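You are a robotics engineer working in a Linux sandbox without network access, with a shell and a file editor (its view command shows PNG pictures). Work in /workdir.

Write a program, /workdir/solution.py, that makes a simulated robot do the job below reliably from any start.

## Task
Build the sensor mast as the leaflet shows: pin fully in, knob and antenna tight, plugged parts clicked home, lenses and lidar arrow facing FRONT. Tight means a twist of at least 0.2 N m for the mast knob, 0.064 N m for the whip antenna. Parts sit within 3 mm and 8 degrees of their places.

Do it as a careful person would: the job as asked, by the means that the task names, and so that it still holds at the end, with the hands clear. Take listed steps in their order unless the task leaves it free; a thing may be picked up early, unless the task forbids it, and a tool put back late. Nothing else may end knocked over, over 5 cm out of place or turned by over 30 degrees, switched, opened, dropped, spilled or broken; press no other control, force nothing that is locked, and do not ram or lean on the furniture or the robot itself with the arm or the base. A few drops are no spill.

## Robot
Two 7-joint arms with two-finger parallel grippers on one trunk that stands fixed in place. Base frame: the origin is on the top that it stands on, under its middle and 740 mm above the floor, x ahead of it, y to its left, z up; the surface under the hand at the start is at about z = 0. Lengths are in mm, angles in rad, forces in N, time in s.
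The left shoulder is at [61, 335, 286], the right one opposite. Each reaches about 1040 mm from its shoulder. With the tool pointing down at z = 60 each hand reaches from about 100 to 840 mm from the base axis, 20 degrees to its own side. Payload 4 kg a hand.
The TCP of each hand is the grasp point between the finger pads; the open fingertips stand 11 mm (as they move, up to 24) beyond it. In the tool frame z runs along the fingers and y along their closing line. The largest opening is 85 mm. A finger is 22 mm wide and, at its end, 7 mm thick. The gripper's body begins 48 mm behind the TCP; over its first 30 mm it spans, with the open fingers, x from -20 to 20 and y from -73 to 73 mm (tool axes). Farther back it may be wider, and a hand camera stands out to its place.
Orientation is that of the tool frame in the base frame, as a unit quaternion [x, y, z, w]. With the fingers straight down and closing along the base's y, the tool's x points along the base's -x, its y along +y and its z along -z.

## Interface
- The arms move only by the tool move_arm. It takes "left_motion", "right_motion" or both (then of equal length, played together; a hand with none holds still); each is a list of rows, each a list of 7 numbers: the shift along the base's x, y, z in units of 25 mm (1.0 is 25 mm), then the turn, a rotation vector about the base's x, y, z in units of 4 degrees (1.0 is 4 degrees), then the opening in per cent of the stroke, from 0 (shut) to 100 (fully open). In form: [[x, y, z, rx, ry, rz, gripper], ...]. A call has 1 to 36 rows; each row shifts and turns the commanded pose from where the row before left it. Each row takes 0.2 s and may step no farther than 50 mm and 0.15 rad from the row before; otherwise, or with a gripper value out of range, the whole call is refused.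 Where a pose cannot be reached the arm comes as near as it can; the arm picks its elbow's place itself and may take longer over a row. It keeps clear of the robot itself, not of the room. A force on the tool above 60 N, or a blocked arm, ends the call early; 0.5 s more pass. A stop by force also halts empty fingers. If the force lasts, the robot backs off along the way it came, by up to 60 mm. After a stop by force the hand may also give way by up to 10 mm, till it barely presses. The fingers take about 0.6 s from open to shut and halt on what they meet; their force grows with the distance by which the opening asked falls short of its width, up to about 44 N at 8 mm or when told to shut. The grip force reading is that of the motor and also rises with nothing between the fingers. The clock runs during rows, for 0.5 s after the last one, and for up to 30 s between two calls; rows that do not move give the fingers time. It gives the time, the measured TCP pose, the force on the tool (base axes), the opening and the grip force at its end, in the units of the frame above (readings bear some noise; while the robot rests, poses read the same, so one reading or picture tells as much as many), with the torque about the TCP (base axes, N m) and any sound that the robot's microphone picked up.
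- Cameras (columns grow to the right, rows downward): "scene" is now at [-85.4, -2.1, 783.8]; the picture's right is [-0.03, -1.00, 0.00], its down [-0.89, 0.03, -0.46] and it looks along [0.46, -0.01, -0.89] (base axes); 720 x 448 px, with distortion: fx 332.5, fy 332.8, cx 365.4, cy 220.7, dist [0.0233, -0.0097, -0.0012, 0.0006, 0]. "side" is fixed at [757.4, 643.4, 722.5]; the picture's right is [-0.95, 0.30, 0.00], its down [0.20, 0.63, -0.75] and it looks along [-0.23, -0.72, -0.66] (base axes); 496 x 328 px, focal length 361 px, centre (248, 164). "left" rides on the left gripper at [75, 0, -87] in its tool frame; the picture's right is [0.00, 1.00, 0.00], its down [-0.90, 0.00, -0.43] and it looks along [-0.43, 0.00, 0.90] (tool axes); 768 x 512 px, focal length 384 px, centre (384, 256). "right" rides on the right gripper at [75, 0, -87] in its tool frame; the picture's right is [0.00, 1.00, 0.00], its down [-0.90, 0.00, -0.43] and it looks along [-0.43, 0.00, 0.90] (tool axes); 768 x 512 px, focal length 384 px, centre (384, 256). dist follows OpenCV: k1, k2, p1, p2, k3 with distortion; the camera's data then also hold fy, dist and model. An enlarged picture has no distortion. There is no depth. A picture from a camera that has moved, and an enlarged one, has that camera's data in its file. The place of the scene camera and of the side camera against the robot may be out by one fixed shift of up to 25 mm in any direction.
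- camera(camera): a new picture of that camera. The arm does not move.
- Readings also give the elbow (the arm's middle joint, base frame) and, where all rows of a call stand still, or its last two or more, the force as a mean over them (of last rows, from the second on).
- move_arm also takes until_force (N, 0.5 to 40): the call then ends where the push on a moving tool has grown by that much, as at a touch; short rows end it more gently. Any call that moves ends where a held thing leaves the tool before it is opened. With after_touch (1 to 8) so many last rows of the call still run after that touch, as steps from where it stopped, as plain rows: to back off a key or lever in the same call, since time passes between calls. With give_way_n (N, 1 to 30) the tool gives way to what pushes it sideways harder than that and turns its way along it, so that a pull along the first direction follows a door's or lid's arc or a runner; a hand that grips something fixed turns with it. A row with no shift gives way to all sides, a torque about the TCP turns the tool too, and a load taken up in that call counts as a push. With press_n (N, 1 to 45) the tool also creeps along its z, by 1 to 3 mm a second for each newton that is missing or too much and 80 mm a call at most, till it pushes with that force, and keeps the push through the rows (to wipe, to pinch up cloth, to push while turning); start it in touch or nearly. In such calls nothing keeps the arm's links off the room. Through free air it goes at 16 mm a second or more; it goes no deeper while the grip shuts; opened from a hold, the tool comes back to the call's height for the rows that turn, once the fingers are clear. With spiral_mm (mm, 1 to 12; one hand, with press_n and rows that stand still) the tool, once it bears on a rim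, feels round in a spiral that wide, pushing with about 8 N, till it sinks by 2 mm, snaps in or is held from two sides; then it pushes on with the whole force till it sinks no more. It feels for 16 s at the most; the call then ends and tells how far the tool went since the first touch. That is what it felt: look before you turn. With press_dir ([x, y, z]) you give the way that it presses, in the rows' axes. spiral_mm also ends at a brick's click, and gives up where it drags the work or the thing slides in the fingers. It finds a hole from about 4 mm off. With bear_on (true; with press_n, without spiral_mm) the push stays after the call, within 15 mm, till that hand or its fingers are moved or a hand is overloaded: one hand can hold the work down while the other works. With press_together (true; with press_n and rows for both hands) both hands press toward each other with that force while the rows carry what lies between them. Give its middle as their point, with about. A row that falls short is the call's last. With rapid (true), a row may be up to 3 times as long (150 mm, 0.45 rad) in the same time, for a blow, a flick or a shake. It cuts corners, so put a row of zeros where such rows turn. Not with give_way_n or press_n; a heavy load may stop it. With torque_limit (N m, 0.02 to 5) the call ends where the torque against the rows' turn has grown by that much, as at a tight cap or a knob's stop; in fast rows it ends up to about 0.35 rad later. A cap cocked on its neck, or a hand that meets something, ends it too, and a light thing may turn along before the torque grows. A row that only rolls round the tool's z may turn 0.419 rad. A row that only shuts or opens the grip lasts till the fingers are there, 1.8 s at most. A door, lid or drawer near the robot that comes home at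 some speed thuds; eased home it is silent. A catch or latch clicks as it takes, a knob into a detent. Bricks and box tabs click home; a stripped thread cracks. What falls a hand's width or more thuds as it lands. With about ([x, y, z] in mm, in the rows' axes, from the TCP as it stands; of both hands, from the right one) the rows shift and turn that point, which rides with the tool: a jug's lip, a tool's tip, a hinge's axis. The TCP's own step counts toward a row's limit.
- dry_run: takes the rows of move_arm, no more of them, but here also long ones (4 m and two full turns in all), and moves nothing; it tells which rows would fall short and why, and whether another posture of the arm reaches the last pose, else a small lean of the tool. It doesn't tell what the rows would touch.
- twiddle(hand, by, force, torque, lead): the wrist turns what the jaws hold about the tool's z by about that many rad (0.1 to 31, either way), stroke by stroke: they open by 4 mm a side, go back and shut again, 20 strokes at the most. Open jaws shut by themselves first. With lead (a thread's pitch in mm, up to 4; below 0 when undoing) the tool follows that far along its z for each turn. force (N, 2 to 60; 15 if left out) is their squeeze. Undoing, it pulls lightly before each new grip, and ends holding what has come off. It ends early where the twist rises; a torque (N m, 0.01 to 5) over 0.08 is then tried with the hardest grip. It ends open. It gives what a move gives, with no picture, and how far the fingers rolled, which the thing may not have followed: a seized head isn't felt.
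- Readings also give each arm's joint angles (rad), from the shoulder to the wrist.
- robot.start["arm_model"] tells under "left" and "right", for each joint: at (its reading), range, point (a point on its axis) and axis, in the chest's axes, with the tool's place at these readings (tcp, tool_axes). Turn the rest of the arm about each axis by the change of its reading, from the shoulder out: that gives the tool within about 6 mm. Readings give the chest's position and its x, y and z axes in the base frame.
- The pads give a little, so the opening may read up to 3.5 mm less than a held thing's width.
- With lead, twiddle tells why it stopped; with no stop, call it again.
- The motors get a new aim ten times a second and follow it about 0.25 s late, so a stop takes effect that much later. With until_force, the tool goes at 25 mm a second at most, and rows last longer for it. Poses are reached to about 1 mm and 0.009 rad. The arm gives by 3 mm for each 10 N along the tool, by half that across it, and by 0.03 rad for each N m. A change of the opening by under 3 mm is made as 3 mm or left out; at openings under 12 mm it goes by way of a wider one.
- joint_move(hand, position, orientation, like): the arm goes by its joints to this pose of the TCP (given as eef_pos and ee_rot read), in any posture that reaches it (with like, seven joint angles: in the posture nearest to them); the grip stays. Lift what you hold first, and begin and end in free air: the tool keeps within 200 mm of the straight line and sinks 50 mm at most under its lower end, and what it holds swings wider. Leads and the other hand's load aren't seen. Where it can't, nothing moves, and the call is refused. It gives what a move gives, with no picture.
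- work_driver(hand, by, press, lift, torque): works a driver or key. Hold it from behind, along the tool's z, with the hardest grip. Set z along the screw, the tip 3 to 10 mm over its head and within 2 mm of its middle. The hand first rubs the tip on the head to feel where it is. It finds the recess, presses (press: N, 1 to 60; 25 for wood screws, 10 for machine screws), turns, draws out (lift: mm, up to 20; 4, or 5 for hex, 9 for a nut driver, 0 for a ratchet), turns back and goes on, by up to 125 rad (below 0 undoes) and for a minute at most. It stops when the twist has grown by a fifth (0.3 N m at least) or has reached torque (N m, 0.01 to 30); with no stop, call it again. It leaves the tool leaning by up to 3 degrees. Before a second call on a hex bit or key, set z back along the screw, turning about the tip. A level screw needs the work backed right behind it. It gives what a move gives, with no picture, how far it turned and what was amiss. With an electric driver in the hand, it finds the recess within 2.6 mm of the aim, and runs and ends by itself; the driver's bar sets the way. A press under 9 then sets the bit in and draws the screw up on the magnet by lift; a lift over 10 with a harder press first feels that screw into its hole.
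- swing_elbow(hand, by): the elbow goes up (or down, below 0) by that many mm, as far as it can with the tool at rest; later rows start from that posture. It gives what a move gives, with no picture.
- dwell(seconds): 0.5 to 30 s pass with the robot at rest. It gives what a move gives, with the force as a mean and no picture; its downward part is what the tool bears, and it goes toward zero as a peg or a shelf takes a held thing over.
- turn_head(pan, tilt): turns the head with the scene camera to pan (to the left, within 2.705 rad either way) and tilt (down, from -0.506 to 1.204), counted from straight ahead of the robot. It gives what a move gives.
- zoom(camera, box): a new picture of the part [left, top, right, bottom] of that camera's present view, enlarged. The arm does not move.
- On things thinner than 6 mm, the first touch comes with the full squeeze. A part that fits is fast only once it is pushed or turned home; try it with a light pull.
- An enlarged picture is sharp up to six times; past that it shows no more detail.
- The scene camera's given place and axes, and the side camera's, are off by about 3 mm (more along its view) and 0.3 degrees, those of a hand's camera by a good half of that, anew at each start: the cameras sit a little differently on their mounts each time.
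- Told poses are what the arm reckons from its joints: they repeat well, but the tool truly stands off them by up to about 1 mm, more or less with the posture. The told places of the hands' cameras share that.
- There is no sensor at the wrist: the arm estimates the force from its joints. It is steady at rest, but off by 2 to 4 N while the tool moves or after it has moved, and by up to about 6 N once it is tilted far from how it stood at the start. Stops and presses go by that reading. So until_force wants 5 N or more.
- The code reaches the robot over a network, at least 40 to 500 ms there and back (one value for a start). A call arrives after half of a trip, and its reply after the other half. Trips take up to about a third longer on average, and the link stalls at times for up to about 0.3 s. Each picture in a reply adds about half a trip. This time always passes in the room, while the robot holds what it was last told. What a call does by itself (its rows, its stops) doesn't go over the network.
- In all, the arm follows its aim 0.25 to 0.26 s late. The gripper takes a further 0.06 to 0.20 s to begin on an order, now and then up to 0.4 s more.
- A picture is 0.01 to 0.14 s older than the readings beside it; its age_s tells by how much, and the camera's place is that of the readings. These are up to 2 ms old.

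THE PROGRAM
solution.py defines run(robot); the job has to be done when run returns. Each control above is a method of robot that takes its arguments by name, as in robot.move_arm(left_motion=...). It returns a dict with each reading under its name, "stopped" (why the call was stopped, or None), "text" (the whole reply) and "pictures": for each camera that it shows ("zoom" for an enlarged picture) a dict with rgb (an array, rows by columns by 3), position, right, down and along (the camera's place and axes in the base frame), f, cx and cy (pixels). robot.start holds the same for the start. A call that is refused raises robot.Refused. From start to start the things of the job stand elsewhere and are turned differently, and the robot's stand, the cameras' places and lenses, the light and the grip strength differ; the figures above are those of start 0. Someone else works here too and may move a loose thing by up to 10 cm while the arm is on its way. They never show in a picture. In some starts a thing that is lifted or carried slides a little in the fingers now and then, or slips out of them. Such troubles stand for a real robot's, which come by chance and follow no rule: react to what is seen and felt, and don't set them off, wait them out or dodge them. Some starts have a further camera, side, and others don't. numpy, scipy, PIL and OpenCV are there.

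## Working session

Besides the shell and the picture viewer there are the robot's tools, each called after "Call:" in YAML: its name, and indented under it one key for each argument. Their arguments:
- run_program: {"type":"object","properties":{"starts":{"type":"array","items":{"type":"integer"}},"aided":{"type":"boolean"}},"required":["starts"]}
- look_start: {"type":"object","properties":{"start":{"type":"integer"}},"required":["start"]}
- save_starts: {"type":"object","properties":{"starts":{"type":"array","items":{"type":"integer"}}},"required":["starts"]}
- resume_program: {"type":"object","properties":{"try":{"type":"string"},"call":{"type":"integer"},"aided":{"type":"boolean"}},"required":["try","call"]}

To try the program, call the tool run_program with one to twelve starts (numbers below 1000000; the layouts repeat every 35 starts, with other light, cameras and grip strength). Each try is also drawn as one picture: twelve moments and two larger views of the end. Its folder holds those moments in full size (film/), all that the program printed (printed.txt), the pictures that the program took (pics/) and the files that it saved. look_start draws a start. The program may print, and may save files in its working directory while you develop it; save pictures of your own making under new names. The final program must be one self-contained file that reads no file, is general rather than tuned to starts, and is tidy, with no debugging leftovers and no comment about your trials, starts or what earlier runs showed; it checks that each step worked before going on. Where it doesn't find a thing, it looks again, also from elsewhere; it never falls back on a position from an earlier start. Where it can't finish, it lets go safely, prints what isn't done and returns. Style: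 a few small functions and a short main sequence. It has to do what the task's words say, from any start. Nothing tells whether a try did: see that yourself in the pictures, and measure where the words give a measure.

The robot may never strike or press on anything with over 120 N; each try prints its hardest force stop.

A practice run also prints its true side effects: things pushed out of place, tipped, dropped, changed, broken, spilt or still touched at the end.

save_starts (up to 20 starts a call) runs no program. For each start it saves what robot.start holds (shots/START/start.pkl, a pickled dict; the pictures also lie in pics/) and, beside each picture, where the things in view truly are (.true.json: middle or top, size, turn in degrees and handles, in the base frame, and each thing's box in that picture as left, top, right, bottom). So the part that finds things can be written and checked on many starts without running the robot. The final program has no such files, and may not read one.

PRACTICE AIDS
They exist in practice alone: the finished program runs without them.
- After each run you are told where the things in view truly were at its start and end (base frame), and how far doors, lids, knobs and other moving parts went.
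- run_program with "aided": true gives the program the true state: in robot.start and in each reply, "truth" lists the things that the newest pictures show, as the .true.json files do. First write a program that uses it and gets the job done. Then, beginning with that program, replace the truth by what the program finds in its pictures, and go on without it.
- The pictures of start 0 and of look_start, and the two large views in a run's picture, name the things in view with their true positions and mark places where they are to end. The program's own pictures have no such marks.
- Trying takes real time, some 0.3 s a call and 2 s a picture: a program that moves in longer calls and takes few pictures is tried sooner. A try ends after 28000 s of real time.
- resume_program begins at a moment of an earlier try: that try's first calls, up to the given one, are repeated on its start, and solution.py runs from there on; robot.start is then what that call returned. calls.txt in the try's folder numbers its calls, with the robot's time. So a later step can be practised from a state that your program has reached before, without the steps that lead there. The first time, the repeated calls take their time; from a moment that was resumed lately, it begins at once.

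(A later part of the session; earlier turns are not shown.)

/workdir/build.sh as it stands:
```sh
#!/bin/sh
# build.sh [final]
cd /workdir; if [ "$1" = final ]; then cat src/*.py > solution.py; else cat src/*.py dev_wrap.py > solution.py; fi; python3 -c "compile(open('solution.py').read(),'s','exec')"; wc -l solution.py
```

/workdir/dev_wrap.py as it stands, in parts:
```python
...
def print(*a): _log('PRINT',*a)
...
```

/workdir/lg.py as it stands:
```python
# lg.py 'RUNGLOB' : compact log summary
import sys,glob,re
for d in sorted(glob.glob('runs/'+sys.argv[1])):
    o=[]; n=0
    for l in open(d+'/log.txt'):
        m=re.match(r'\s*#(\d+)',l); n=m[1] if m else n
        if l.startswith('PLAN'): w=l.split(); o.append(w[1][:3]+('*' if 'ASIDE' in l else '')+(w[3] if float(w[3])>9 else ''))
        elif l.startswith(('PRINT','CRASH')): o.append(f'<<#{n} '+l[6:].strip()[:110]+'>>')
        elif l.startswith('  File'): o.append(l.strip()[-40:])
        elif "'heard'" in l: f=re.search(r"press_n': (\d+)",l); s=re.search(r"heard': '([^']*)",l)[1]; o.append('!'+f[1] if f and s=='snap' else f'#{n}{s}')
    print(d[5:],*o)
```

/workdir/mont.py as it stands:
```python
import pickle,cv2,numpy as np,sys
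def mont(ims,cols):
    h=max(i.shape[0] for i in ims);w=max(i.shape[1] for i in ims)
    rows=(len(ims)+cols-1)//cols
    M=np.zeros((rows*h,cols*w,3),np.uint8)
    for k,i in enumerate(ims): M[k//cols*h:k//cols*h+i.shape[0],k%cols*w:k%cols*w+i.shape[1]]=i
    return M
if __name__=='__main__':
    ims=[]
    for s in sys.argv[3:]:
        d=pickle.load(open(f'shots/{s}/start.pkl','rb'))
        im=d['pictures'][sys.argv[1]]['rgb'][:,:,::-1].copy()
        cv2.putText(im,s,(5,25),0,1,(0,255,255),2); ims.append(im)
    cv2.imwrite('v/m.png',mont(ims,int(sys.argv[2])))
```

```bash
cd /workdir
python - <<'EOF'
import glob,cv2
from mont import mont
I=[]
for d in sorted(glob.glob('runs/033_*')):
    im=cv2.imread(sorted(glob.glob(d+'/film/*.png'))[-1]); 
    f=sorted(glob.glob(d+'/pics/*_left.png')+glob.glob(d+'/pics/*_right.png'))[-1]
    im=cv2.resize(cv2.imread(f),(420,280),interpolation=cv2.INTER_AREA); cv2.putText(im,d[-3:],(4,16),0,.55,(0,255,255),2); I.append(im)
cv2.imwrite('v/end033.png',mont(I,3))
EOF
```

```text
(no output)
```

View /workdir/v/end033.png

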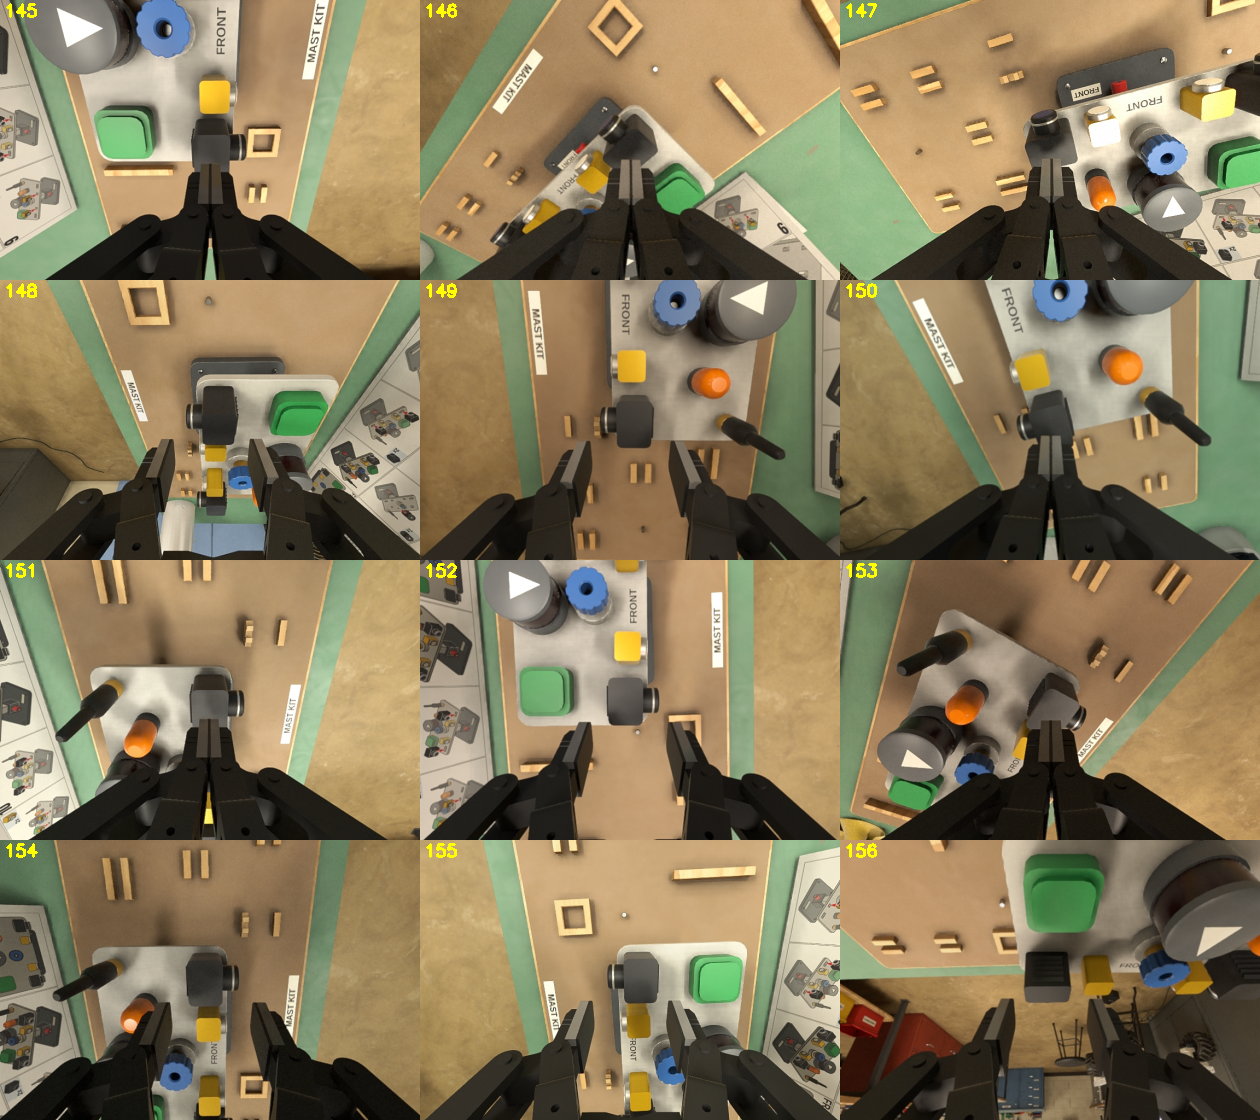

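Call:
run_program:
  starts: [157,158,159,160,161,162,163,164,165,166,167,168]

```text
start 157: the program ran to its end; ended at 1361 s after 496 calls; force stops 0; side effects: none; picture: runs/034_start157/film.png
truly, at the start (base frame, mm): square mast middle [695.0, -335.0, 66.0], turned 90.0 degrees; lock pin middle [691.0, -80.0, 28.0], turned 90.0 degrees; sensor deck middle [517.0, -438.0, 30.0], turned 90.0 degrees; mast lidar middle [512.0, -69.0, 36.0], turned 56.0 degrees; mast knob middle [630.0, -335.0, 23.0], turned 90.0 degrees; whip antenna middle [605.0, 90.0, 47.0], turned 90.0 degrees; mast camera middle [659.0, -502.0, 32.0], turned 0.0 degrees; mast camera middle [734.0, 119.0, 32.0], turned -99.0 degrees; head lamp middle [759.0, -438.0, 22.0], turned -37.0 degrees; head lamp middle [560.0, 144.0, 22.0], turned -42.0 degrees; position receiver middle [659.0, 175.0, 14.0], turned 27.0 degrees; status beacon middle [704.0, -42.0, 22.0], turned 90.0 degrees; duster middle [456.0, -689.0, 17.0], its own corners [[428.0, -722.0, 1.0], [393.0, -599.0, 4.0], [422.0, -599.0, 1.0], [561.0, -733.0, 2.0]], 33% lying open; mast leaflet middle [291.0, -260.0, 133.0], turned 84.0 degrees; mast foot middle [595.0, -200.0, 36.0], turned 90.0 degrees; mast kit board middle [600.0, -200.0, 15.0], turned 90.0 degrees
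truly, at the end (base frame, mm): square mast middle [595.0, -200.0, 81.0], turned 89.0 degrees; lock pin middle [603.0, -200.0, 42.0], turned 89.0 degrees; sensor deck middle [581.0, -200.0, 111.0], turned 89.0 degrees; mast lidar middle [548.0, -199.0, 131.0], turned 89.0 degrees; mast knob middle [595.0, -200.0, 138.0], turned 96.0 degrees; whip antenna middle [542.0, -111.0, 153.0], turned 102.0 degrees; mast camera middle [630.0, -118.0, 127.0], turned 89.0 degrees; mast camera middle [627.0, -282.0, 127.0], turned 89.0 degrees; head lamp middle [626.0, -240.0, 124.0], turned 89.0 degrees; head lamp middle [627.0, -160.0, 124.0], turned 89.0 degrees; position receiver middle [552.0, -273.0, 119.0], turned -1.0 degrees; status beacon middle [566.0, -147.0, 130.0], turned 72.0 degrees; duster middle [456.0, -689.0, 17.0], its own corners [[428.0, -722.0, 1.0], [393.0, -599.0, 4.0], [422.0, -599.0, 1.0], [561.0, -733.0, 2.0]], 33% lying open
The sensor mast is built.

start 158: the program ran to its end; ended at 1312 s after 481 calls; force stops 0; side effects: none; picture: runs/034_start158/film.png
truly, at the start (base frame, mm): square mast middle [635.0, 295.0, 66.0], turned 180.0 degrees; lock pin middle [380.0, 291.0, 28.0], turned 180.0 degrees; sensor deck middle [738.0, 117.0, 30.0], turned 180.0 degrees; mast lidar middle [325.0, 115.0, 38.0], turned 180.0 degrees; mast knob middle [631.0, 244.0, 23.0], turned -53.0 degrees; whip antenna middle [210.0, 205.0, 47.0], turned 180.0 degrees; mast camera middle [877.0, 282.0, 21.0], turned -78.0 degrees; mast camera middle [168.0, 212.0, 32.0], turned 6.0 degrees; head lamp middle [788.0, 323.0, 22.0], turned -23.0 degrees; head lamp middle [303.0, 385.0, 13.0], turned 107.0 degrees; position receiver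 middle [102.0, 170.0, 13.0], turned -19.0 degrees; status beacon middle [200.0, -43.0, 11.0], turned -68.0 degrees; mast leaflet middle [531.0, -102.0, 133.0], turned 173.0 degrees; mast foot middle [500.0, 195.0, 36.0], turned 180.0 degrees; mast kit board middle [500.0, 200.0, 15.0], turned 180.0 degrees
truly, at the end (base frame, mm): square mast middle [500.0, 194.0, 81.0], turned 180.0 degrees; lock pin middle [500.0, 203.0, 42.0], turned 179.0 degrees; sensor deck middle [500.0, 180.0, 111.0], turned 179.0 degrees; mast lidar middle [500.0, 147.0, 131.0], turned 179.0 degrees; mast knob middle [500.0, 194.0, 138.0], turned -85.0 degrees; whip antenna middle [412.0, 141.0, 153.0], turned 169.0 degrees; mast camera middle [582.0, 227.0, 127.0], turned 180.0 degrees; mast camera middle [418.0, 229.0, 127.0], turned 180.0 degrees; head lamp middle [460.0, 226.0, 124.0], turned -180.0 degrees; head lamp middle [540.0, 226.0, 124.0], turned 180.0 degrees; position receiver middle [574.0, 152.0, 119.0], turned -90.0 degrees; status beacon middle [448.0, 165.0, 130.0], turned -171.0 degrees
The sensor mast is built.

start 159: the program ran to its end; ended at 1293 s after 449 calls; force stops 0; side effects: none; picture: runs/034_start159/film.png
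truly, at the start (base frame, mm): square mast middle [658.0, -28.0, 66.0], turned 135.0 degrees; lock pin middle [474.0, 149.0, 28.0], turned 135.0 degrees; sensor deck middle [605.0, -227.0, 30.0], turned 135.0 degrees; mast lidar middle [354.0, 51.0, 35.0], turned -88.0 degrees; mast knob middle [631.0, -67.0, 23.0], turned -81.0 degrees; whip antenna middle [293.0, 209.0, 47.0], turned 135.0 degrees; mast camera middle [805.0, -232.0, 21.0], turned 124.0 degrees; mast camera middle [359.0, 315.0, 32.0], turned -104.0 degrees; head lamp middle [711.0, -136.0, 22.0], turned 36.0 degrees; head lamp middle [473.0, 217.0, 22.0], turned 85.0 degrees; position receiver middle [128.0, 165.0, 14.0], turned -99.0 degrees; status beacon middle [418.0, 197.0, 22.0], turned 115.0 degrees; mast leaflet middle [315.0, -262.0, 133.0], turned 135.0 degrees; mast foot middle [491.0, -4.0, 36.0], turned 135.0 degrees; mast kit board middle [495.0, 0.0, 15.0], turned 135.0 degrees
truly, at the end (base frame, mm): square mast middle [491.0, -4.0, 81.0], turned 135.0 degrees; lock pin middle [497.0, 2.0, 42.0], turned 135.0 degrees; sensor deck middle [481.0, -14.0, 111.0], turned 135.0 degrees; mast lidar middle [458.0, -37.0, 131.0], turned 135.0 degrees; mast knob middle [491.0, -4.0, 138.0], turned -72.0 degrees; whip antenna middle [391.0, 20.0, 153.0], turned 103.0 degrees; mast camera middle [573.0, -38.0, 127.0], turned 135.0 degrees; mast camera middle [457.0, 78.0, 127.0], turned 135.0 degrees; head lamp middle [542.0, -10.0, 124.0], turned 135.0 degrees; head lamp middle [485.0, 47.0, 124.0], turned 135.0 degrees; position receiver middle [514.0, -86.0, 119.0], turned -136.0 degrees; status beacon middle [433.0, 12.0, 130.0], turned 52.0 degrees
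The sensor mast is built.

start 160: the program ran to its end; ended at 1509 s after 492 calls; force stops 0; side effects: none; picture: runs/034_start160/film.png
truly, at the start (base frame, mm): square mast middle [645.0, -285.0, 66.0], turned 90.0 degrees; lock pin middle [641.0, -30.0, 28.0], turned 90.0 degrees; sensor deck middle [467.0, -388.0, 30.0], turned 90.0 degrees; mast lidar middle [465.0, 25.0, 38.0], turned 90.0 degrees; mast knob middle [580.0, -285.0, 23.0], turned 90.0 degrees; whip antenna middle [555.0, 140.0, 47.0], turned 90.0 degrees; mast camera middle [585.0, -402.0, 32.0], turned 90.0 degrees; mast camera middle [448.0, 236.0, 21.0], turned -110.0 degrees; head lamp middle [641.0, -495.0, 22.0], turned 159.0 degrees; head lamp middle [683.0, 50.0, 22.0], turned -165.0 degrees; position receiver middle [583.0, 203.0, 24.0], turned 36.0 degrees; status beacon middle [603.0, 107.0, 22.0], turned -127.0 degrees; mast leaflet middle [260.0, -253.0, 133.0], turned 94.0 degrees; duster middle [406.0, -639.0, 17.0], its own corners [[378.0, -672.0, 1.0], [343.0, -549.0, 4.0], [372.0, -549.0, 1.0], [511.0, -683.0, 2.0]], 33% lying open; mast foot middle [545.0, -150.0, 36.0], turned 90.0 degrees; mast kit board middle [550.0, -150.0, 15.0], turned 90.0 degrees
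truly, at the end (base frame, mm): square mast middle [545.0, -150.0, 81.0], turned 90.0 degrees; lock pin middle [553.0, -150.0, 42.0], turned 89.0 degrees; sensor deck middle [531.0, -150.0, 111.0], turned 90.0 degrees; mast lidar middle [498.0, -150.0, 131.0], turned 89.0 degrees; mast knob middle [545.0, -150.0, 138.0], turned 80.0 degrees; whip antenna middle [492.0, -61.0, 153.0], turned 72.0 degrees; mast camera middle [578.0, -232.0, 127.0], turned 89.0 degrees; mast camera middle [579.0, -68.0, 127.0], turned 90.0 degrees; head lamp middle [577.0, -110.0, 124.0], turned 89.0 degrees; head lamp middle [576.0, -190.0, 124.0], turned 89.0 degrees; position receiver middle [502.0, -224.0, 119.0], turned 0.0 degrees; status beacon middle [515.0, -98.0, 130.0], turned 51.0 degrees; duster middle [406.0, -639.0, 17.0], its own corners [[378.0, -672.0, 1.0], [343.0, -549.0, 4.0], [372.0, -549.0, 1.0], [511.0, -683.0, 2.0]], 33% lying open
mast: it slipped out of the fingers
antenna: it slipped out of the fingers
The sensor mast is built.

start 161: the program ran to its end; ended at 1257 s after 434 calls; force stops 0; side effects: none; picture: runs/034_start161/film.png
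truly, at the start (base frame, mm): square mast middle [695.0, -335.0, 66.0], turned 90.0 degrees; lock pin middle [690.0, -80.0, 28.0], turned 90.0 degrees; sensor deck middle [517.0, -438.0, 30.0], turned 90.0 degrees; mast lidar middle [543.0, -30.0, 35.0], turned -98.0 degrees; mast knob middle [649.0, -337.0, 23.0], turned -13.0 degrees; whip antenna middle [605.0, 90.0, 47.0], turned 90.0 degrees; mast camera middle [704.0, -555.0, 32.0], turned 154.0 degrees; mast camera middle [593.0, 159.0, 32.0], turned 88.0 degrees; head lamp middle [608.0, -516.0, 22.0], turned 88.0 degrees; head lamp middle [490.0, 40.0, 22.0], turned 144.0 degrees; position receiver middle [699.0, 203.0, 13.0], turned 170.0 degrees; status beacon middle [560.0, 67.0, 22.0], turned -163.0 degrees; mast leaflet middle [291.0, -212.0, 133.0], turned 83.0 degrees; duster middle [456.0, -689.0, 17.0], its own corners [[428.0, -722.0, 1.0], [393.0, -599.0, 4.0], [422.0, -599.0, 1.0], [561.0, -733.0, 2.0]], 33% lying open; mast foot middle [595.0, -200.0, 36.0], turned 90.0 degrees; mast kit board middle [600.0, -200.0, 15.0], turned 90.0 degrees
truly, at the end (base frame, mm): square mast middle [595.0, -200.0, 81.0], turned 89.0 degrees; lock pin middle [603.0, -200.0, 42.0], turned 88.0 degrees; sensor deck middle [581.0, -200.0, 111.0], turned 89.0 degrees; mast lidar middle [547.0, -199.0, 131.0], turned 89.0 degrees; mast knob middle [595.0, -200.0, 138.0], turned -28.0 degrees; whip antenna middle [542.0, -111.0, 153.0], turned 100.0 degrees; mast camera middle [627.0, -282.0, 127.0], turned 89.0 degrees; mast camera middle [630.0, -119.0, 127.0], turned 88.0 degrees; head lamp middle [626.0, -241.0, 124.0], turned 89.0 degrees; head lamp middle [627.0, -160.0, 124.0], turned 90.0 degrees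; position receiver middle [552.0, -273.0, 119.0], turned 89.0 degrees; status beacon middle [566.0, -148.0, 130.0], turned 77.0 degrees; duster middle [456.0, -689.0, 17.0], its own corners [[428.0, -722.0, 1.0], [393.0, -599.0, 4.0], [422.0, -599.0, 1.0], [561.0, -733.0, 2.0]], 33% lying open
The sensor mast is built.

start 162: the program ran to its end; ended at 1218 s after 410 calls; force stops 0; side effects: none; picture: runs/034_start162/film.png
truly, at the start (base frame, mm): square mast middle [658.0, -28.0, 66.0], turned 135.0 degrees; lock pin middle [474.0, 149.0, 28.0], turned 135.0 degrees; sensor deck middle [605.0, -227.0, 30.0], turned 135.0 degrees; mast lidar middle [336.0, 38.0, 37.0], turned 119.0 degrees; mast knob middle [636.0, -78.0, 23.0], turned 13.0 degrees; whip antenna middle [294.0, 209.0, 47.0], turned 135.0 degrees; mast camera middle [808.0, -248.0, 21.0], turned 28.0 degrees; mast camera middle [191.0, 129.0, 33.0], turned -134.0 degrees; head lamp middle [702.0, -117.0, 22.0], turned -144.0 degrees; head lamp middle [251.0, 224.0, 22.0], turned 156.0 degrees; position receiver middle [296.0, 116.0, 24.0], turned 160.0 degrees; status beacon middle [338.0, 227.0, 22.0], turned 91.0 degrees; mast leaflet middle [288.0, -222.0, 133.0], turned 142.0 degrees; mast foot middle [491.0, -4.0, 36.0], turned 135.0 degrees; mast kit board middle [495.0, 0.0, 15.0], turned 135.0 degrees
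truly, at the end (base frame, mm): square mast middle [491.0, -4.0, 81.0], turned 134.0 degrees; lock pin middle [497.0, 2.0, 42.0], turned 134.0 degrees; sensor deck middle [481.0, -14.0, 111.0], turned 134.0 degrees; mast lidar middle [457.0, -37.0, 131.0], turned 134.0 degrees; mast knob middle [491.0, -4.0, 138.0], turned 3.0 degrees; whip antenna middle [391.0, 22.0, 153.0], turned 122.0 degrees; mast camera middle [573.0, -39.0, 127.0], turned 134.0 degrees; mast camera middle [458.0, 78.0, 127.0], turned 134.0 degrees; head lamp middle [542.0, -11.0, 124.0], turned 134.0 degrees; head lamp middle [486.0, 47.0, 124.0], turned 134.0 degrees; position receiver middle [513.0, -86.0, 119.0], turned -136.0 degrees; status beacon middle [434.0, 13.0, 130.0], turned 81.0 degrees
The sensor mast is built.

start 163: the program ran to its end; ended at 1096 s after 426 calls; force stops 0; side effects: none; picture: runs/034_start163/film.png
truly, at the start (base frame, mm): square mast middle [658.0, 42.0, 66.0], turned 135.0 degrees; lock pin middle [474.0, 219.0, 28.0], turned 135.0 degrees; sensor deck middle [605.0, -156.0, 30.0], turned 135.0 degrees; mast lidar middle [311.0, 134.0, 38.0], turned 135.0 degrees; mast knob middle [638.0, -6.0, 23.0], turned -127.0 degrees; whip antenna middle [294.0, 279.0, 47.0], turned 135.0 degrees; mast camera middle [806.0, -169.0, 21.0], turned 48.0 degrees; mast camera middle [195.0, 154.0, 32.0], turned -108.0 degrees; head lamp middle [686.0, -69.0, 22.0], turned 20.0 degrees; head lamp middle [479.0, 309.0, 22.0], turned 51.0 degrees; position receiver middle [254.0, 365.0, 14.0], turned -164.0 degrees; status beacon middle [301.0, 410.0, 16.0], turned 169.0 degrees; mast leaflet middle [281.0, -150.0, 133.0], turned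 133.0 degrees; mast foot middle [491.0, 67.0, 36.0], turned 135.0 degrees; mast kit board middle [495.0, 71.0, 15.0], turned 135.0 degrees
truly, at the end (base frame, mm): square mast middle [492.0, 67.0, 81.0], turned 135.0 degrees; lock pin middle [497.0, 73.0, 42.0], turned 135.0 degrees; sensor deck middle [481.0, 57.0, 111.0], turned 135.0 degrees; mast lidar middle [458.0, 34.0, 131.0], turned 135.0 degrees; mast knob middle [492.0, 67.0, 138.0], turned -122.0 degrees; whip antenna middle [391.0, 91.0, 153.0], turned 140.0 degrees; mast camera middle [457.0, 149.0, 127.0], turned 135.0 degrees; mast camera middle [573.0, 33.0, 127.0], turned 134.0 degrees; head lamp middle [542.0, 61.0, 124.0], turned 135.0 degrees; head lamp middle [485.0, 118.0, 124.0], turned 135.0 degrees; position receiver middle [514.0, -15.0, 119.0], turned 135.0 degrees; status beacon middle [433.0, 83.0, 130.0], turned 81.0 degrees
The sensor mast is built.

start 164: the program ran to its end; ended at 1271 s after 501 calls; force stops 0; side effects: none; picture: runs/034_start164/film.png
truly, at the start (base frame, mm): square mast middle [595.0, -135.0, 66.0], turned 90.0 degrees; lock pin middle [591.0, 120.0, 28.0], turned 90.0 degrees; sensor deck middle [417.0, -238.0, 30.0], turned 90.0 degrees; mast lidar middle [391.0, 198.0, 36.0], turned -116.0 degrees; mast knob middle [530.0, -135.0, 23.0], turned 90.0 degrees; whip antenna middle [505.0, 290.0, 47.0], turned 90.0 degrees; mast camera middle [524.0, -382.0, 21.0], turned 155.0 degrees; mast camera middle [634.0, 253.0, 26.0], turned 144.0 degrees; head lamp middle [547.0, -275.0, 22.0], turned -138.0 degrees; head lamp middle [315.0, 294.0, 18.0], turned -176.0 degrees; position receiver middle [437.0, 383.0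, 14.0], turned -54.0 degrees; status beacon middle [550.0, 253.0, 22.0], turned 176.0 degrees; mast foot middle [495.0, 0.0, 36.0], turned 90.0 degrees; mast kit board middle [500.0, 0.0, 15.0], turned 90.0 degrees; mast leaflet middle [183.0, 25.0, 133.0], turned 97.0 degrees; duster middle [356.0, -489.0, 17.0], its own corners [[328.0, -522.0, 1.0], [293.0, -399.0, 4.0], [322.0, -399.0, 1.0], [461.0, -533.0, 2.0]], 33% lying open
truly, at the end (base frame, mm): square mast middle [480.0, -20.0, 81.0], turned 79.0 degrees; lock pin middle [487.0, -21.0, 42.0], turned 79.0 degrees; sensor deck middle [466.0, -17.0, 111.0], turned 79.0 degrees; mast lidar middle [434.0, -10.0, 131.0], turned 79.0 degrees; mast knob middle [480.0, -20.0, 138.0], turned 69.0 degrees; whip antenna middle [443.0, 77.0, 153.0], turned -179.0 degrees; mast camera middle [528.0, 55.0, 127.0], turned 80.0 degrees; mast camera middle [497.0, -106.0, 127.0], turned 79.0 degrees; head lamp middle [518.0, 14.0, 124.0], turned 79.0 degrees; head lamp middle [503.0, -65.0, 124.0], turned 79.0 degrees; position receiver middle [425.0, -84.0, 119.0], turned -101.0 degrees; status beacon middle [460.0, 37.0, 130.0], turned 15.0 degrees; duster middle [356.0, -489.0, 17.0], its own corners [[328.0, -522.0, 1.0], [293.0, -399.0, 4.0], [322.0, -399.0, 1.0], [461.0, -533.0, 2.0]], 33% lying open
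camera: it is not to be seen in its seat
camera: the deck is not where it was
The sensor mast is built.

start 165: the program ran to its end; ended at 1437 s after 470 calls; force stops 0; side effects: none; picture: runs/034_start165/film.png
truly, at the start (base frame, mm): square mast middle [695.0, -335.0, 66.0], turned 90.0 degrees; lock pin middle [691.0, -80.0, 28.0], turned 90.0 degrees; sensor deck middle [517.0, -438.0, 30.0], turned 90.0 degrees; mast lidar middle [515.0, -25.0, 38.0], turned 90.0 degrees; mast knob middle [613.0, -351.0, 23.0], turned -31.0 degrees; whip antenna middle [605.0, 90.0, 47.0], turned 90.0 degrees; mast camera middle [635.0, -441.0, 32.0], turned -62.0 degrees; mast camera middle [658.0, -1.0, 34.0], turned -73.0 degrees; head lamp middle [619.0, -522.0, 22.0], turned -97.0 degrees; head lamp middle [568.0, 200.0, 11.0], turned -153.0 degrees; position receiver middle [758.0, 12.0, 24.0], turned -156.0 degrees; status beacon middle [511.0, 189.0, 11.0], turned 108.0 degrees; mast leaflet middle [293.0, -246.0, 133.0], turned 100.0 degrees; mast foot middle [595.0, -200.0, 36.0], turned 90.0 degrees; mast kit board middle [600.0, -200.0, 15.0], turned 90.0 degrees
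truly, at the end (base frame, mm): square mast middle [595.0, -200.0, 81.0], turned 91.0 degrees; lock pin middle [603.0, -200.0, 42.0], turned 89.0 degrees; sensor deck middle [581.0, -201.0, 111.0], turned 91.0 degrees; mast lidar middle [548.0, -201.0, 131.0], turned 90.0 degrees; mast knob middle [595.0, -200.0, 138.0], turned -42.0 degrees; whip antenna middle [540.0, -113.0, 153.0], turned 96.0 degrees; mast camera middle [630.0, -282.0, 127.0], turned 90.0 degrees; mast camera middle [628.0, -118.0, 127.0], turned 90.0 degrees; head lamp middle [627.0, -240.0, 124.0], turned 90.0 degrees; head lamp middle [626.0, -160.0, 124.0], turned 89.0 degrees; position receiver middle [554.0, -275.0, 119.0], turned -180.0 degrees; status beacon middle [565.0, -149.0, 130.0], turned -169.0 degrees; duster middle [456.0, -689.0, 17.0], its own corners [[428.0, -722.0, 1.0], [393.0, -599.0, 4.0], [422.0, -599.0, 1.0], [561.0, -733.0, 2.0]], 33% lying open
The sensor mast is built.

start 166: the program ran to its end; ended at 1575 s after 566 calls; force stops 0; side effects: none; picture: runs/034_start166/film.png
truly, at the start (base frame, mm): square mast middle [658.0, -28.0, 66.0], turned 135.0 degrees; lock pin middle [474.0, 149.0, 28.0], turned 135.0 degrees; sensor deck middle [605.0, -227.0, 30.0], turned 135.0 degrees; mast lidar middle [316.0, 85.0, 38.0], turned 47.0 degrees; mast knob middle [627.0, -70.0, 23.0], turned -60.0 degrees; whip antenna middle [293.0, 209.0, 47.0], turned 135.0 degrees; mast camera middle [753.0, -196.0, 32.0], turned -8.0 degrees; mast camera middle [324.0, 333.0, 32.0], turned -99.0 degrees; head lamp middle [798.0, -231.0, 11.0], turned 2.0 degrees; head lamp middle [377.0, 200.0, 22.0], turned -40.0 degrees; position receiver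 middle [196.0, 74.0, 24.0], turned 153.0 degrees; status beacon middle [190.0, 186.0, 22.0], turned -44.0 degrees; mast leaflet middle [269.0, -224.0, 133.0], turned 137.0 degrees; mast foot middle [491.0, -4.0, 36.0], turned 135.0 degrees; mast kit board middle [495.0, 0.0, 15.0], turned 135.0 degrees
truly, at the end (base frame, mm): square mast middle [491.0, -4.0, 81.0], turned 135.0 degrees; lock pin middle [497.0, 2.0, 42.0], turned 135.0 degrees; sensor deck middle [481.0, -13.0, 111.0], turned 135.0 degrees; mast lidar middle [457.0, -37.0, 131.0], turned 135.0 degrees; mast knob middle [491.0, -4.0, 138.0], turned -86.0 degrees; whip antenna middle [391.0, 21.0, 153.0], turned 135.0 degrees; mast camera middle [457.0, 78.0, 127.0], turned 135.0 degrees; mast camera middle [572.0, -38.0, 127.0], turned 134.0 degrees; head lamp middle [541.0, -10.0, 124.0], turned 135.0 degrees; head lamp middle [485.0, 47.0, 124.0], turned 135.0 degrees; position receiver middle [513.0, -86.0, 119.0], turned 135.0 degrees; status beacon middle [433.0, 12.0, 130.0], turned 109.0 degrees
beacon: it slipped out of the fingers
lamp: it does not enter its seat
camera: it slipped out of the fingers
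The sensor mast is built.

start 167: the program ran to its end; ended at 1605 s after 549 calls; force stops 0; side effects: none; picture: runs/034_start167/film.png
truly, at the start (base frame, mm): square mast middle [635.0, 295.0, 66.0], turned -180.0 degrees; lock pin middle [380.0, 291.0, 28.0], turned -180.0 degrees; sensor deck middle [738.0, 117.0, 30.0], turned -180.0 degrees; mast lidar middle [325.0, 115.0, 38.0], turned -180.0 degrees; mast knob middle [635.0, 230.0, 23.0], turned -180.0 degrees; whip antenna middle [210.0, 205.0, 47.0], turned -180.0 degrees; mast camera middle [800.0, 256.0, 32.0], turned 110.0 degrees; mast camera middle [103.0, 82.0, 20.0], turned 121.0 degrees; head lamp middle [792.0, 368.0, 20.0], turned 110.0 degrees; head lamp middle [255.0, 332.0, 22.0], turned -22.0 degrees; position receiver middle [114.0, 201.0, 13.0], turned 92.0 degrees; status beacon middle [335.0, 358.0, 22.0], turned -149.0 degrees; mast leaflet middle [448.0, -114.0, 133.0], turned -169.0 degrees; mast foot middle [500.0, 195.0, 36.0], turned -180.0 degrees; mast kit board middle [500.0, 200.0, 15.0], turned -180.0 degrees
truly, at the end (base frame, mm): square mast middle [501.0, 195.0, 81.0], turned -180.0 degrees; lock pin middle [500.0, 203.0, 42.0], turned 180.0 degrees; sensor deck middle [501.0, 181.0, 111.0], turned 179.0 degrees; mast lidar middle [500.0, 147.0, 131.0], turned 179.0 degrees; mast knob middle [501.0, 195.0, 138.0], turned 170.0 degrees; whip antenna middle [412.0, 142.0, 153.0], turned 148.0 degrees; mast camera middle [583.0, 227.0, 127.0], turned 179.0 degrees; mast camera middle [419.0, 229.0, 127.0], turned 179.0 degrees; head lamp middle [461.0, 227.0, 124.0], turned 179.0 degrees; head lamp middle [541.0, 225.0, 124.0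], turned 179.0 degrees; position receiver middle [574.0, 151.0, 119.0], turned -1.0 degrees; status beacon middle [448.0, 165.0, 130.0], turned 119.0 degrees
lamp: the fingers did not close on it as planned
camera: it slipped out of the fingers
The sensor mast is built.

start 168: the program ran to its end; ended at 1096 s after 417 calls; force stops 0; side effects: none; picture: runs/034_start168/film.png
truly, at the start (base frame, mm): square mast middle [658.0, -28.0, 66.0], turned 135.0 degrees; lock pin middle [474.0, 149.0, 28.0], turned 135.0 degrees; sensor deck middle [605.0, -227.0, 30.0], turned 135.0 degrees; mast lidar middle [311.0, 64.0, 38.0], turned 135.0 degrees; mast knob middle [612.0, -74.0, 23.0], turned 135.0 degrees; whip antenna middle [293.0, 209.0, 47.0], turned 135.0 degrees; mast camera middle [881.0, -151.0, 21.0], turned 171.0 degrees; mast camera middle [166.0, 174.0, 32.0], turned -26.0 degrees; head lamp middle [697.0, -195.0, 22.0], turned -138.0 degrees; head lamp middle [371.0, 98.0, 22.0], turned 6.0 degrees; position receiver middle [284.0, 363.0, 13.0], turned 98.0 degrees; status beacon middle [385.0, 176.0, 22.0], turned -96.0 degrees; mast leaflet middle [238.0, -165.0, 133.0], turned 138.0 degrees; mast foot middle [491.0, -4.0, 36.0], turned 135.0 degrees; mast kit board middle [495.0, 0.0, 15.0], turned 135.0 degrees
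truly, at the end (base frame, mm): square mast middle [492.0, -4.0, 81.0], turned 135.0 degrees; lock pin middle [497.0, 2.0, 42.0], turned 134.0 degrees; sensor deck middle [482.0, -13.0, 111.0], turned 135.0 degrees; mast lidar middle [458.0, -37.0, 131.0], turned 135.0 degrees; mast knob middle [492.0, -4.0, 138.0], turned 126.0 degrees; whip antenna middle [391.0, 21.0, 153.0], turned 95.0 degrees; mast camera middle [457.0, 78.0, 127.0], turned 135.0 degrees; mast camera middle [573.0, -38.0, 127.0], turned 134.0 degrees; head lamp middle [486.0, 47.0, 124.0], turned 135.0 degrees; head lamp middle [542.0, -10.0, 124.0], turned 135.0 degrees; position receiver middle [514.0, -86.0, 119.0], turned -46.0 degrees; status beacon middle [433.0, 12.0, 130.0], turned 86.0 degrees
The sensor mast is built.
```

```bash
cd /workdir
awk '{c=($4=="camera"?"C":$4=="zoom"?"Z":$4=="joint_move"?"j":$4=="twiddle"?"T":"m"); if($1%20==0) printf "[%d]",$1; printf "%s",c} END{print ""}' runs/034_start164/calls.txt
python - <<'EOF'
import glob,cv2
from mont import mont
I=[]
F=sorted(glob.glob('runs/034_start164/pics/*_left.png')+glob.glob('runs/034_start164/pics/*_right.png'))
print([f.split('/')[-1][:5] for f in F])
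for f in [f for f in F if int(f.split('/')[-1][:3])>330][:20]:
    im=cv2.resize(cv2.imread(f),(312,208),interpolation=cv2.INTER_AREA); cv2.putText(im,f.split('/')[-1][:5],(4,16),0,.55,(0,255,255),2); I.append(im)
cv2.imwrite('v/a164.png',mont(I,4))
EOF
```

```text
mCmCjjCjjjCjCjCjjCj[20]CjjZjZjZjZmjjZmmmmjC[40]ZmmmmmmCZjjjjZjZmjZm[60]mmmjCZmmmmmCZjjjZjZm[80]jZmmmmjjCmCmZmmmmmmZ[100]jZjjZmjjZmmmmjjCZmmT[120]TTmCZmjjmmmjjjZjZmjj[140]ZmmmmjCZmmTTmCZmmjjm[160]mmmjjjZjjZmjjZmmmmjj[180]jjCZmmmmmmCZjjjZjZmj[200]ZmmmmjjCZmmmmmmmCZjZ[220]jZmjjZmmmmjjjCZmmmmm[240]mmCZmjCmmmmmmmmjjmmm[260]mjjjZjZmjjjjjZmmmmjj[280]jmCmZmmmmmmmCZmjjCmm[300]mmmmjZjZmjZmmmmjjjjj[320]jZmmmmjjjjjjZjZmjjjZ[340]mmmmjjjCZmmmmmmmCZjj[360]jZjZmjZmmmmjjjCZmmmm[380]mmmCZjjjZjZjCjCjjCjC[400]jCjCjCjCjjCjCjZjZmjZ[420]mmmmjjjCZmmmmmmmCZjZ[440]jZmjZmmmmjCmjjmmmmjC[460]jCjjjCjCjjZjZmjZmmmm[480]jjCZmmmmmmmCZmjjmmmj[500]jj
['000_l', '000_r', '002_r', '004_l', '008_r', '014_l', '016_l', '019_l', '023_r', '025_r', '049_r', '059_r', '080_l', '089_l', '109_r', '111_r', '140_r', '151_r', '176_l', '185_l', '215_l', '224_l', '242_l', '251_l', '269_l', '278_l', '283_l', '320_l', '331_l', '336_l', '388_r', '398_r', '416_l', '426_l', '435_r', '437_r', '440_l', '442_l', '444_l', '446_l', '448_l', '450_l', '454_r', '456_r', '471_r', '481_r', '495_r', '504_r', '506_r', '510_l', '512_l', '528_r', '537_r']
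```

View /workdir/v/a164.png

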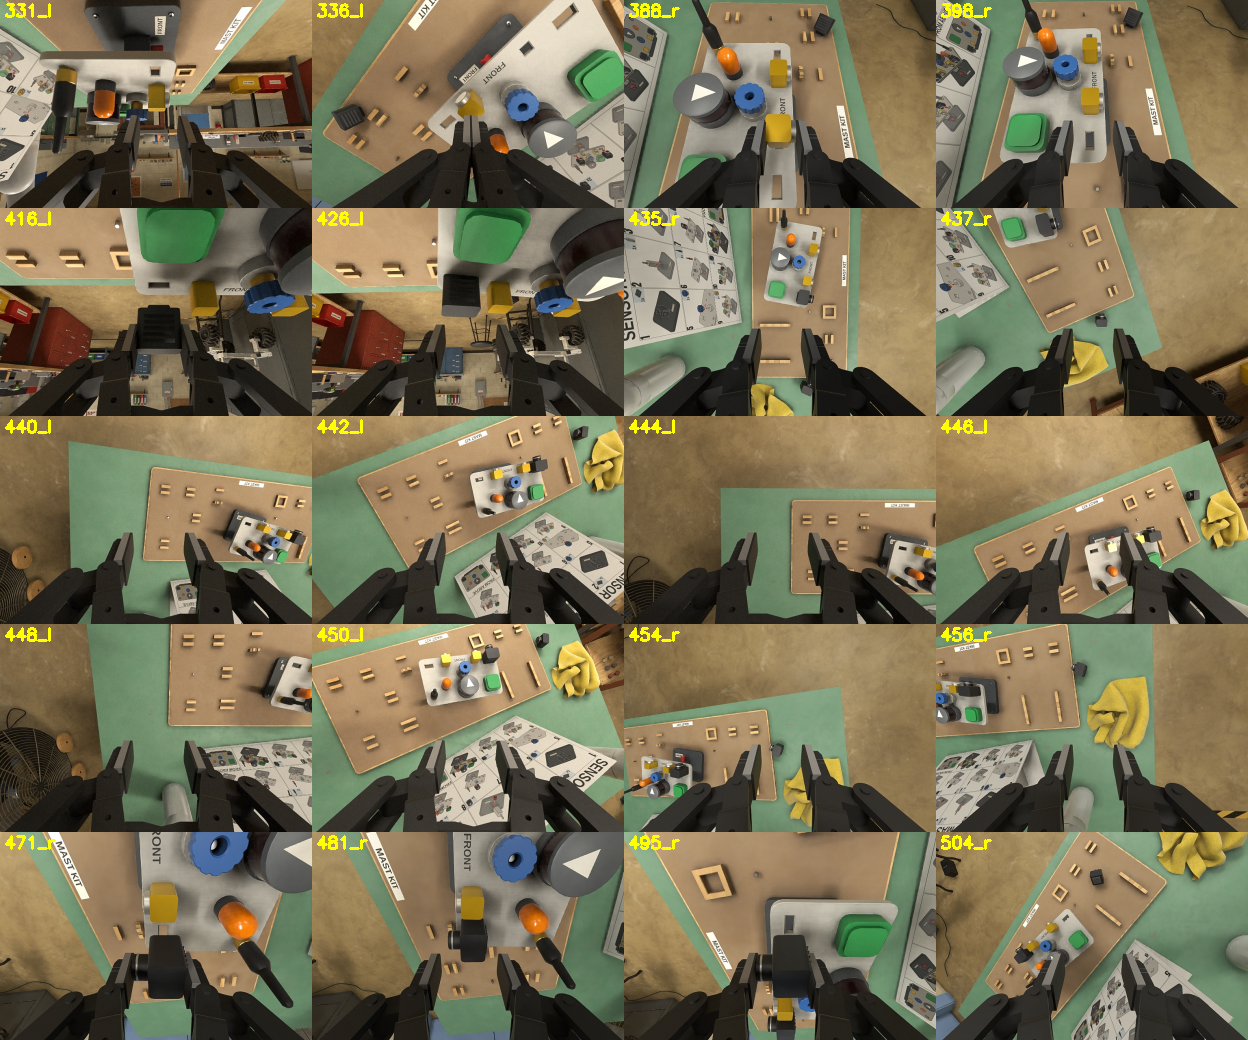

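```bash
cd /workdir && ./build.sh
```

```text
1889 solution.py
```

Call:
run_program:
  starts: [164,199,156]
  aided: true

```text
start 164: the program ran to its end; ended at 1284 s after 525 calls; force stops 0; side effects: none; picture: runs/035_start164/film.png
truly, at the start (base frame, mm): square mast middle [595.0, -135.0, 66.0], turned 90.0 degrees; lock pin middle [591.0, 120.0, 28.0], turned 90.0 degrees; sensor deck middle [417.0, -238.0, 30.0], turned 90.0 degrees; mast lidar middle [391.0, 198.0, 36.0], turned -116.0 degrees; mast knob middle [530.0, -135.0, 23.0], turned 90.0 degrees; whip antenna middle [505.0, 290.0, 47.0], turned 90.0 degrees; mast camera middle [524.0, -382.0, 21.0], turned 155.0 degrees; mast camera middle [634.0, 253.0, 26.0], turned 144.0 degrees; head lamp middle [547.0, -275.0, 22.0], turned -138.0 degrees; head lamp middle [315.0, 294.0, 18.0], turned -176.0 degrees; position receiver middle [437.0, 383.0, 14.0], turned -54.0 degrees; status beacon middle [550.0, 253.0, 22.0], turned 176.0 degrees; mast foot middle [495.0, 0.0, 36.0], turned 90.0 degrees; mast kit board middle [500.0, 0.0, 15.0], turned 90.0 degrees; mast leaflet middle [183.0, 25.0, 133.0], turned 97.0 degrees; duster middle [356.0, -489.0, 17.0], its own corners [[328.0, -522.0, 1.0], [293.0, -399.0, 4.0], [322.0, -399.0, 1.0], [461.0, -533.0, 2.0]], 33% lying open
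truly, at the end (base frame, mm): square mast middle [484.0, -16.0, 81.0], turned 82.0 degrees; lock pin middle [492.0, -17.0, 42.0], turned 81.0 degrees; sensor deck middle [470.0, -13.0, 111.0], turned 81.0 degrees; mast lidar middle [438.0, -9.0, 131.0], turned 82.0 degrees; mast knob middle [484.0, -16.0, 138.0], turned 88.0 degrees; whip antenna middle [444.0, 80.0, 153.0], turned 35.0 degrees; mast camera middle [530.0, 61.0, 127.0], turned 82.0 degrees; mast camera middle [505.0, -101.0, 127.0], turned 82.0 degrees; head lamp middle [522.0, 19.0, 124.0], turned 82.0 degrees; head lamp middle [509.0, -60.0, 124.0], turned 81.0 degrees; position receiver middle [431.0, -82.0, 119.0], turned -98.0 degrees; status beacon middle [463.0, 41.0, 130.0], turned 18.0 degrees; duster middle [356.0, -489.0, 17.0], its own corners [[328.0, -522.0, 1.0], [293.0, -399.0, 4.0], [322.0, -399.0, 1.0], [461.0, -533.0, 2.0]], 33% lying open

start 199: the program ran to its end; ended at 3011 s after 978 calls; force stops 1, the hardest at 66 N; side effects: none; picture: runs/035_start199/film.png
truly, at the start (base frame, mm): square mast middle [595.0, -135.0, 66.0], turned 90.0 degrees; lock pin middle [591.0, 120.0, 28.0], turned 90.0 degrees; sensor deck middle [417.0, -238.0, 30.0], turned 90.0 degrees; mast lidar middle [391.0, 198.0, 36.0], turned -116.0 degrees; mast knob middle [530.0, -135.0, 23.0], turned 90.0 degrees; whip antenna middle [505.0, 290.0, 47.0], turned 90.0 degrees; mast camera middle [524.0, -382.0, 21.0], turned 155.0 degrees; mast camera middle [634.0, 253.0, 26.0], turned 144.0 degrees; head lamp middle [547.0, -275.0, 22.0], turned -138.0 degrees; head lamp middle [315.0, 294.0, 18.0], turned -176.0 degrees; position receiver middle [437.0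, 383.0, 14.0], turned -54.0 degrees; status beacon middle [550.0, 253.0, 22.0], turned 176.0 degrees; mast foot middle [495.0, 0.0, 36.0], turned 90.0 degrees; mast kit board middle [500.0, 0.0, 15.0], turned 90.0 degrees; mast leaflet middle [183.0, 25.0, 133.0], turned 97.0 degrees; duster middle [356.0, -489.0, 17.0], its own corners [[328.0, -522.0, 1.0], [293.0, -399.0, 4.0], [322.0, -399.0, 1.0], [461.0, -533.0, 2.0]], 33% lying open
truly, at the end (base frame, mm): square mast middle [495.0, 0.0, 81.0], turned 90.0 degrees; lock pin middle [504.0, 0.0, 42.0], turned 89.0 degrees; sensor deck middle [-95.0, 410.0, 15.0], turned 148.0 degrees; mast lidar middle [391.0, 198.0, 36.0], turned -115.0 degrees; mast knob middle [530.0, -135.0, 23.0], turned 90.0 degrees; whip antenna middle [505.0, 290.0, 47.0], turned 90.0 degrees; mast camera middle [524.0, -382.0, 21.0], turned 155.0 degrees; mast camera middle [634.0, 253.0, 26.0], turned 144.0 degrees; head lamp middle [547.0, -276.0, 22.0], turned -138.0 degrees; head lamp middle [315.0, 294.0, 18.0], turned -176.0 degrees; position receiver middle [437.0, 383.0, 14.0], turned -54.0 degrees; status beacon middle [550.0, 253.0, 22.0], turned 176.0 degrees; duster middle [356.0, -489.0, 17.0], its own corners [[328.0, -522.0, 1.0], [293.0, -399.0, 4.0], [322.0, -399.0, 1.0], [461.0, -533.0, 2.0]], 33% lying open

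start 156: the program ran to its end; ended at 1376 s after 500 calls; force stops 0; side effects: none; picture: runs/035_start156/film.png
truly, at the start (base frame, mm): square mast middle [635.0, 295.0, 66.0], turned -180.0 degrees; lock pin middle [380.0, 291.0, 28.0], turned 180.0 degrees; sensor deck middle [738.0, 117.0, 30.0], turned -180.0 degrees; mast lidar middle [325.0, 115.0, 38.0], turned 180.0 degrees; mast knob middle [635.0, 230.0, 23.0], turned -180.0 degrees; whip antenna middle [210.0, 205.0, 47.0], turned -180.0 degrees; mast camera middle [897.0, 277.0, 21.0], turned 16.0 degrees; mast camera middle [147.0, 257.0, 32.0], turned 144.0 degrees; head lamp middle [808.0, 260.0, 22.0], turned 68.0 degrees; head lamp middle [206.0, 144.0, 22.0], turned 140.0 degrees; position receiver middle [186.0, 75.0, 24.0], turned -3.0 degrees; status beacon middle [142.0, 172.0, 22.0], turned -66.0 degrees; mast leaflet middle [563.0, -102.0, 133.0], turned 175.0 degrees; mast foot middle [500.0, 195.0, 36.0], turned 180.0 degrees; mast kit board middle [500.0, 200.0, 15.0], turned 180.0 degrees
truly, at the end (base frame, mm): square mast middle [500.0, 195.0, 81.0], turned -180.0 degrees; lock pin middle [500.0, 203.0, 42.0], turned 179.0 degrees; sensor deck middle [500.0, 181.0, 111.0], turned -180.0 degrees; mast lidar middle [500.0, 147.0, 131.0], turned -180.0 degrees; mast knob middle [500.0, 195.0, 138.0], turned 157.0 degrees; whip antenna middle [413.0, 141.0, 153.0], turned -179.0 degrees; mast camera middle [418.0, 228.0, 127.0], turned -180.0 degrees; mast camera middle [582.0, 228.0, 127.0], turned -180.0 degrees; head lamp middle [460.0, 226.0, 124.0], turned -178.0 degrees; head lamp middle [540.0, 226.0, 124.0], turned 180.0 degrees; position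 receiver middle [575.0, 153.0, 119.0], turned 0.0 degrees; status beacon middle [448.0, 165.0, 130.0], turned 147.0 degrees
```

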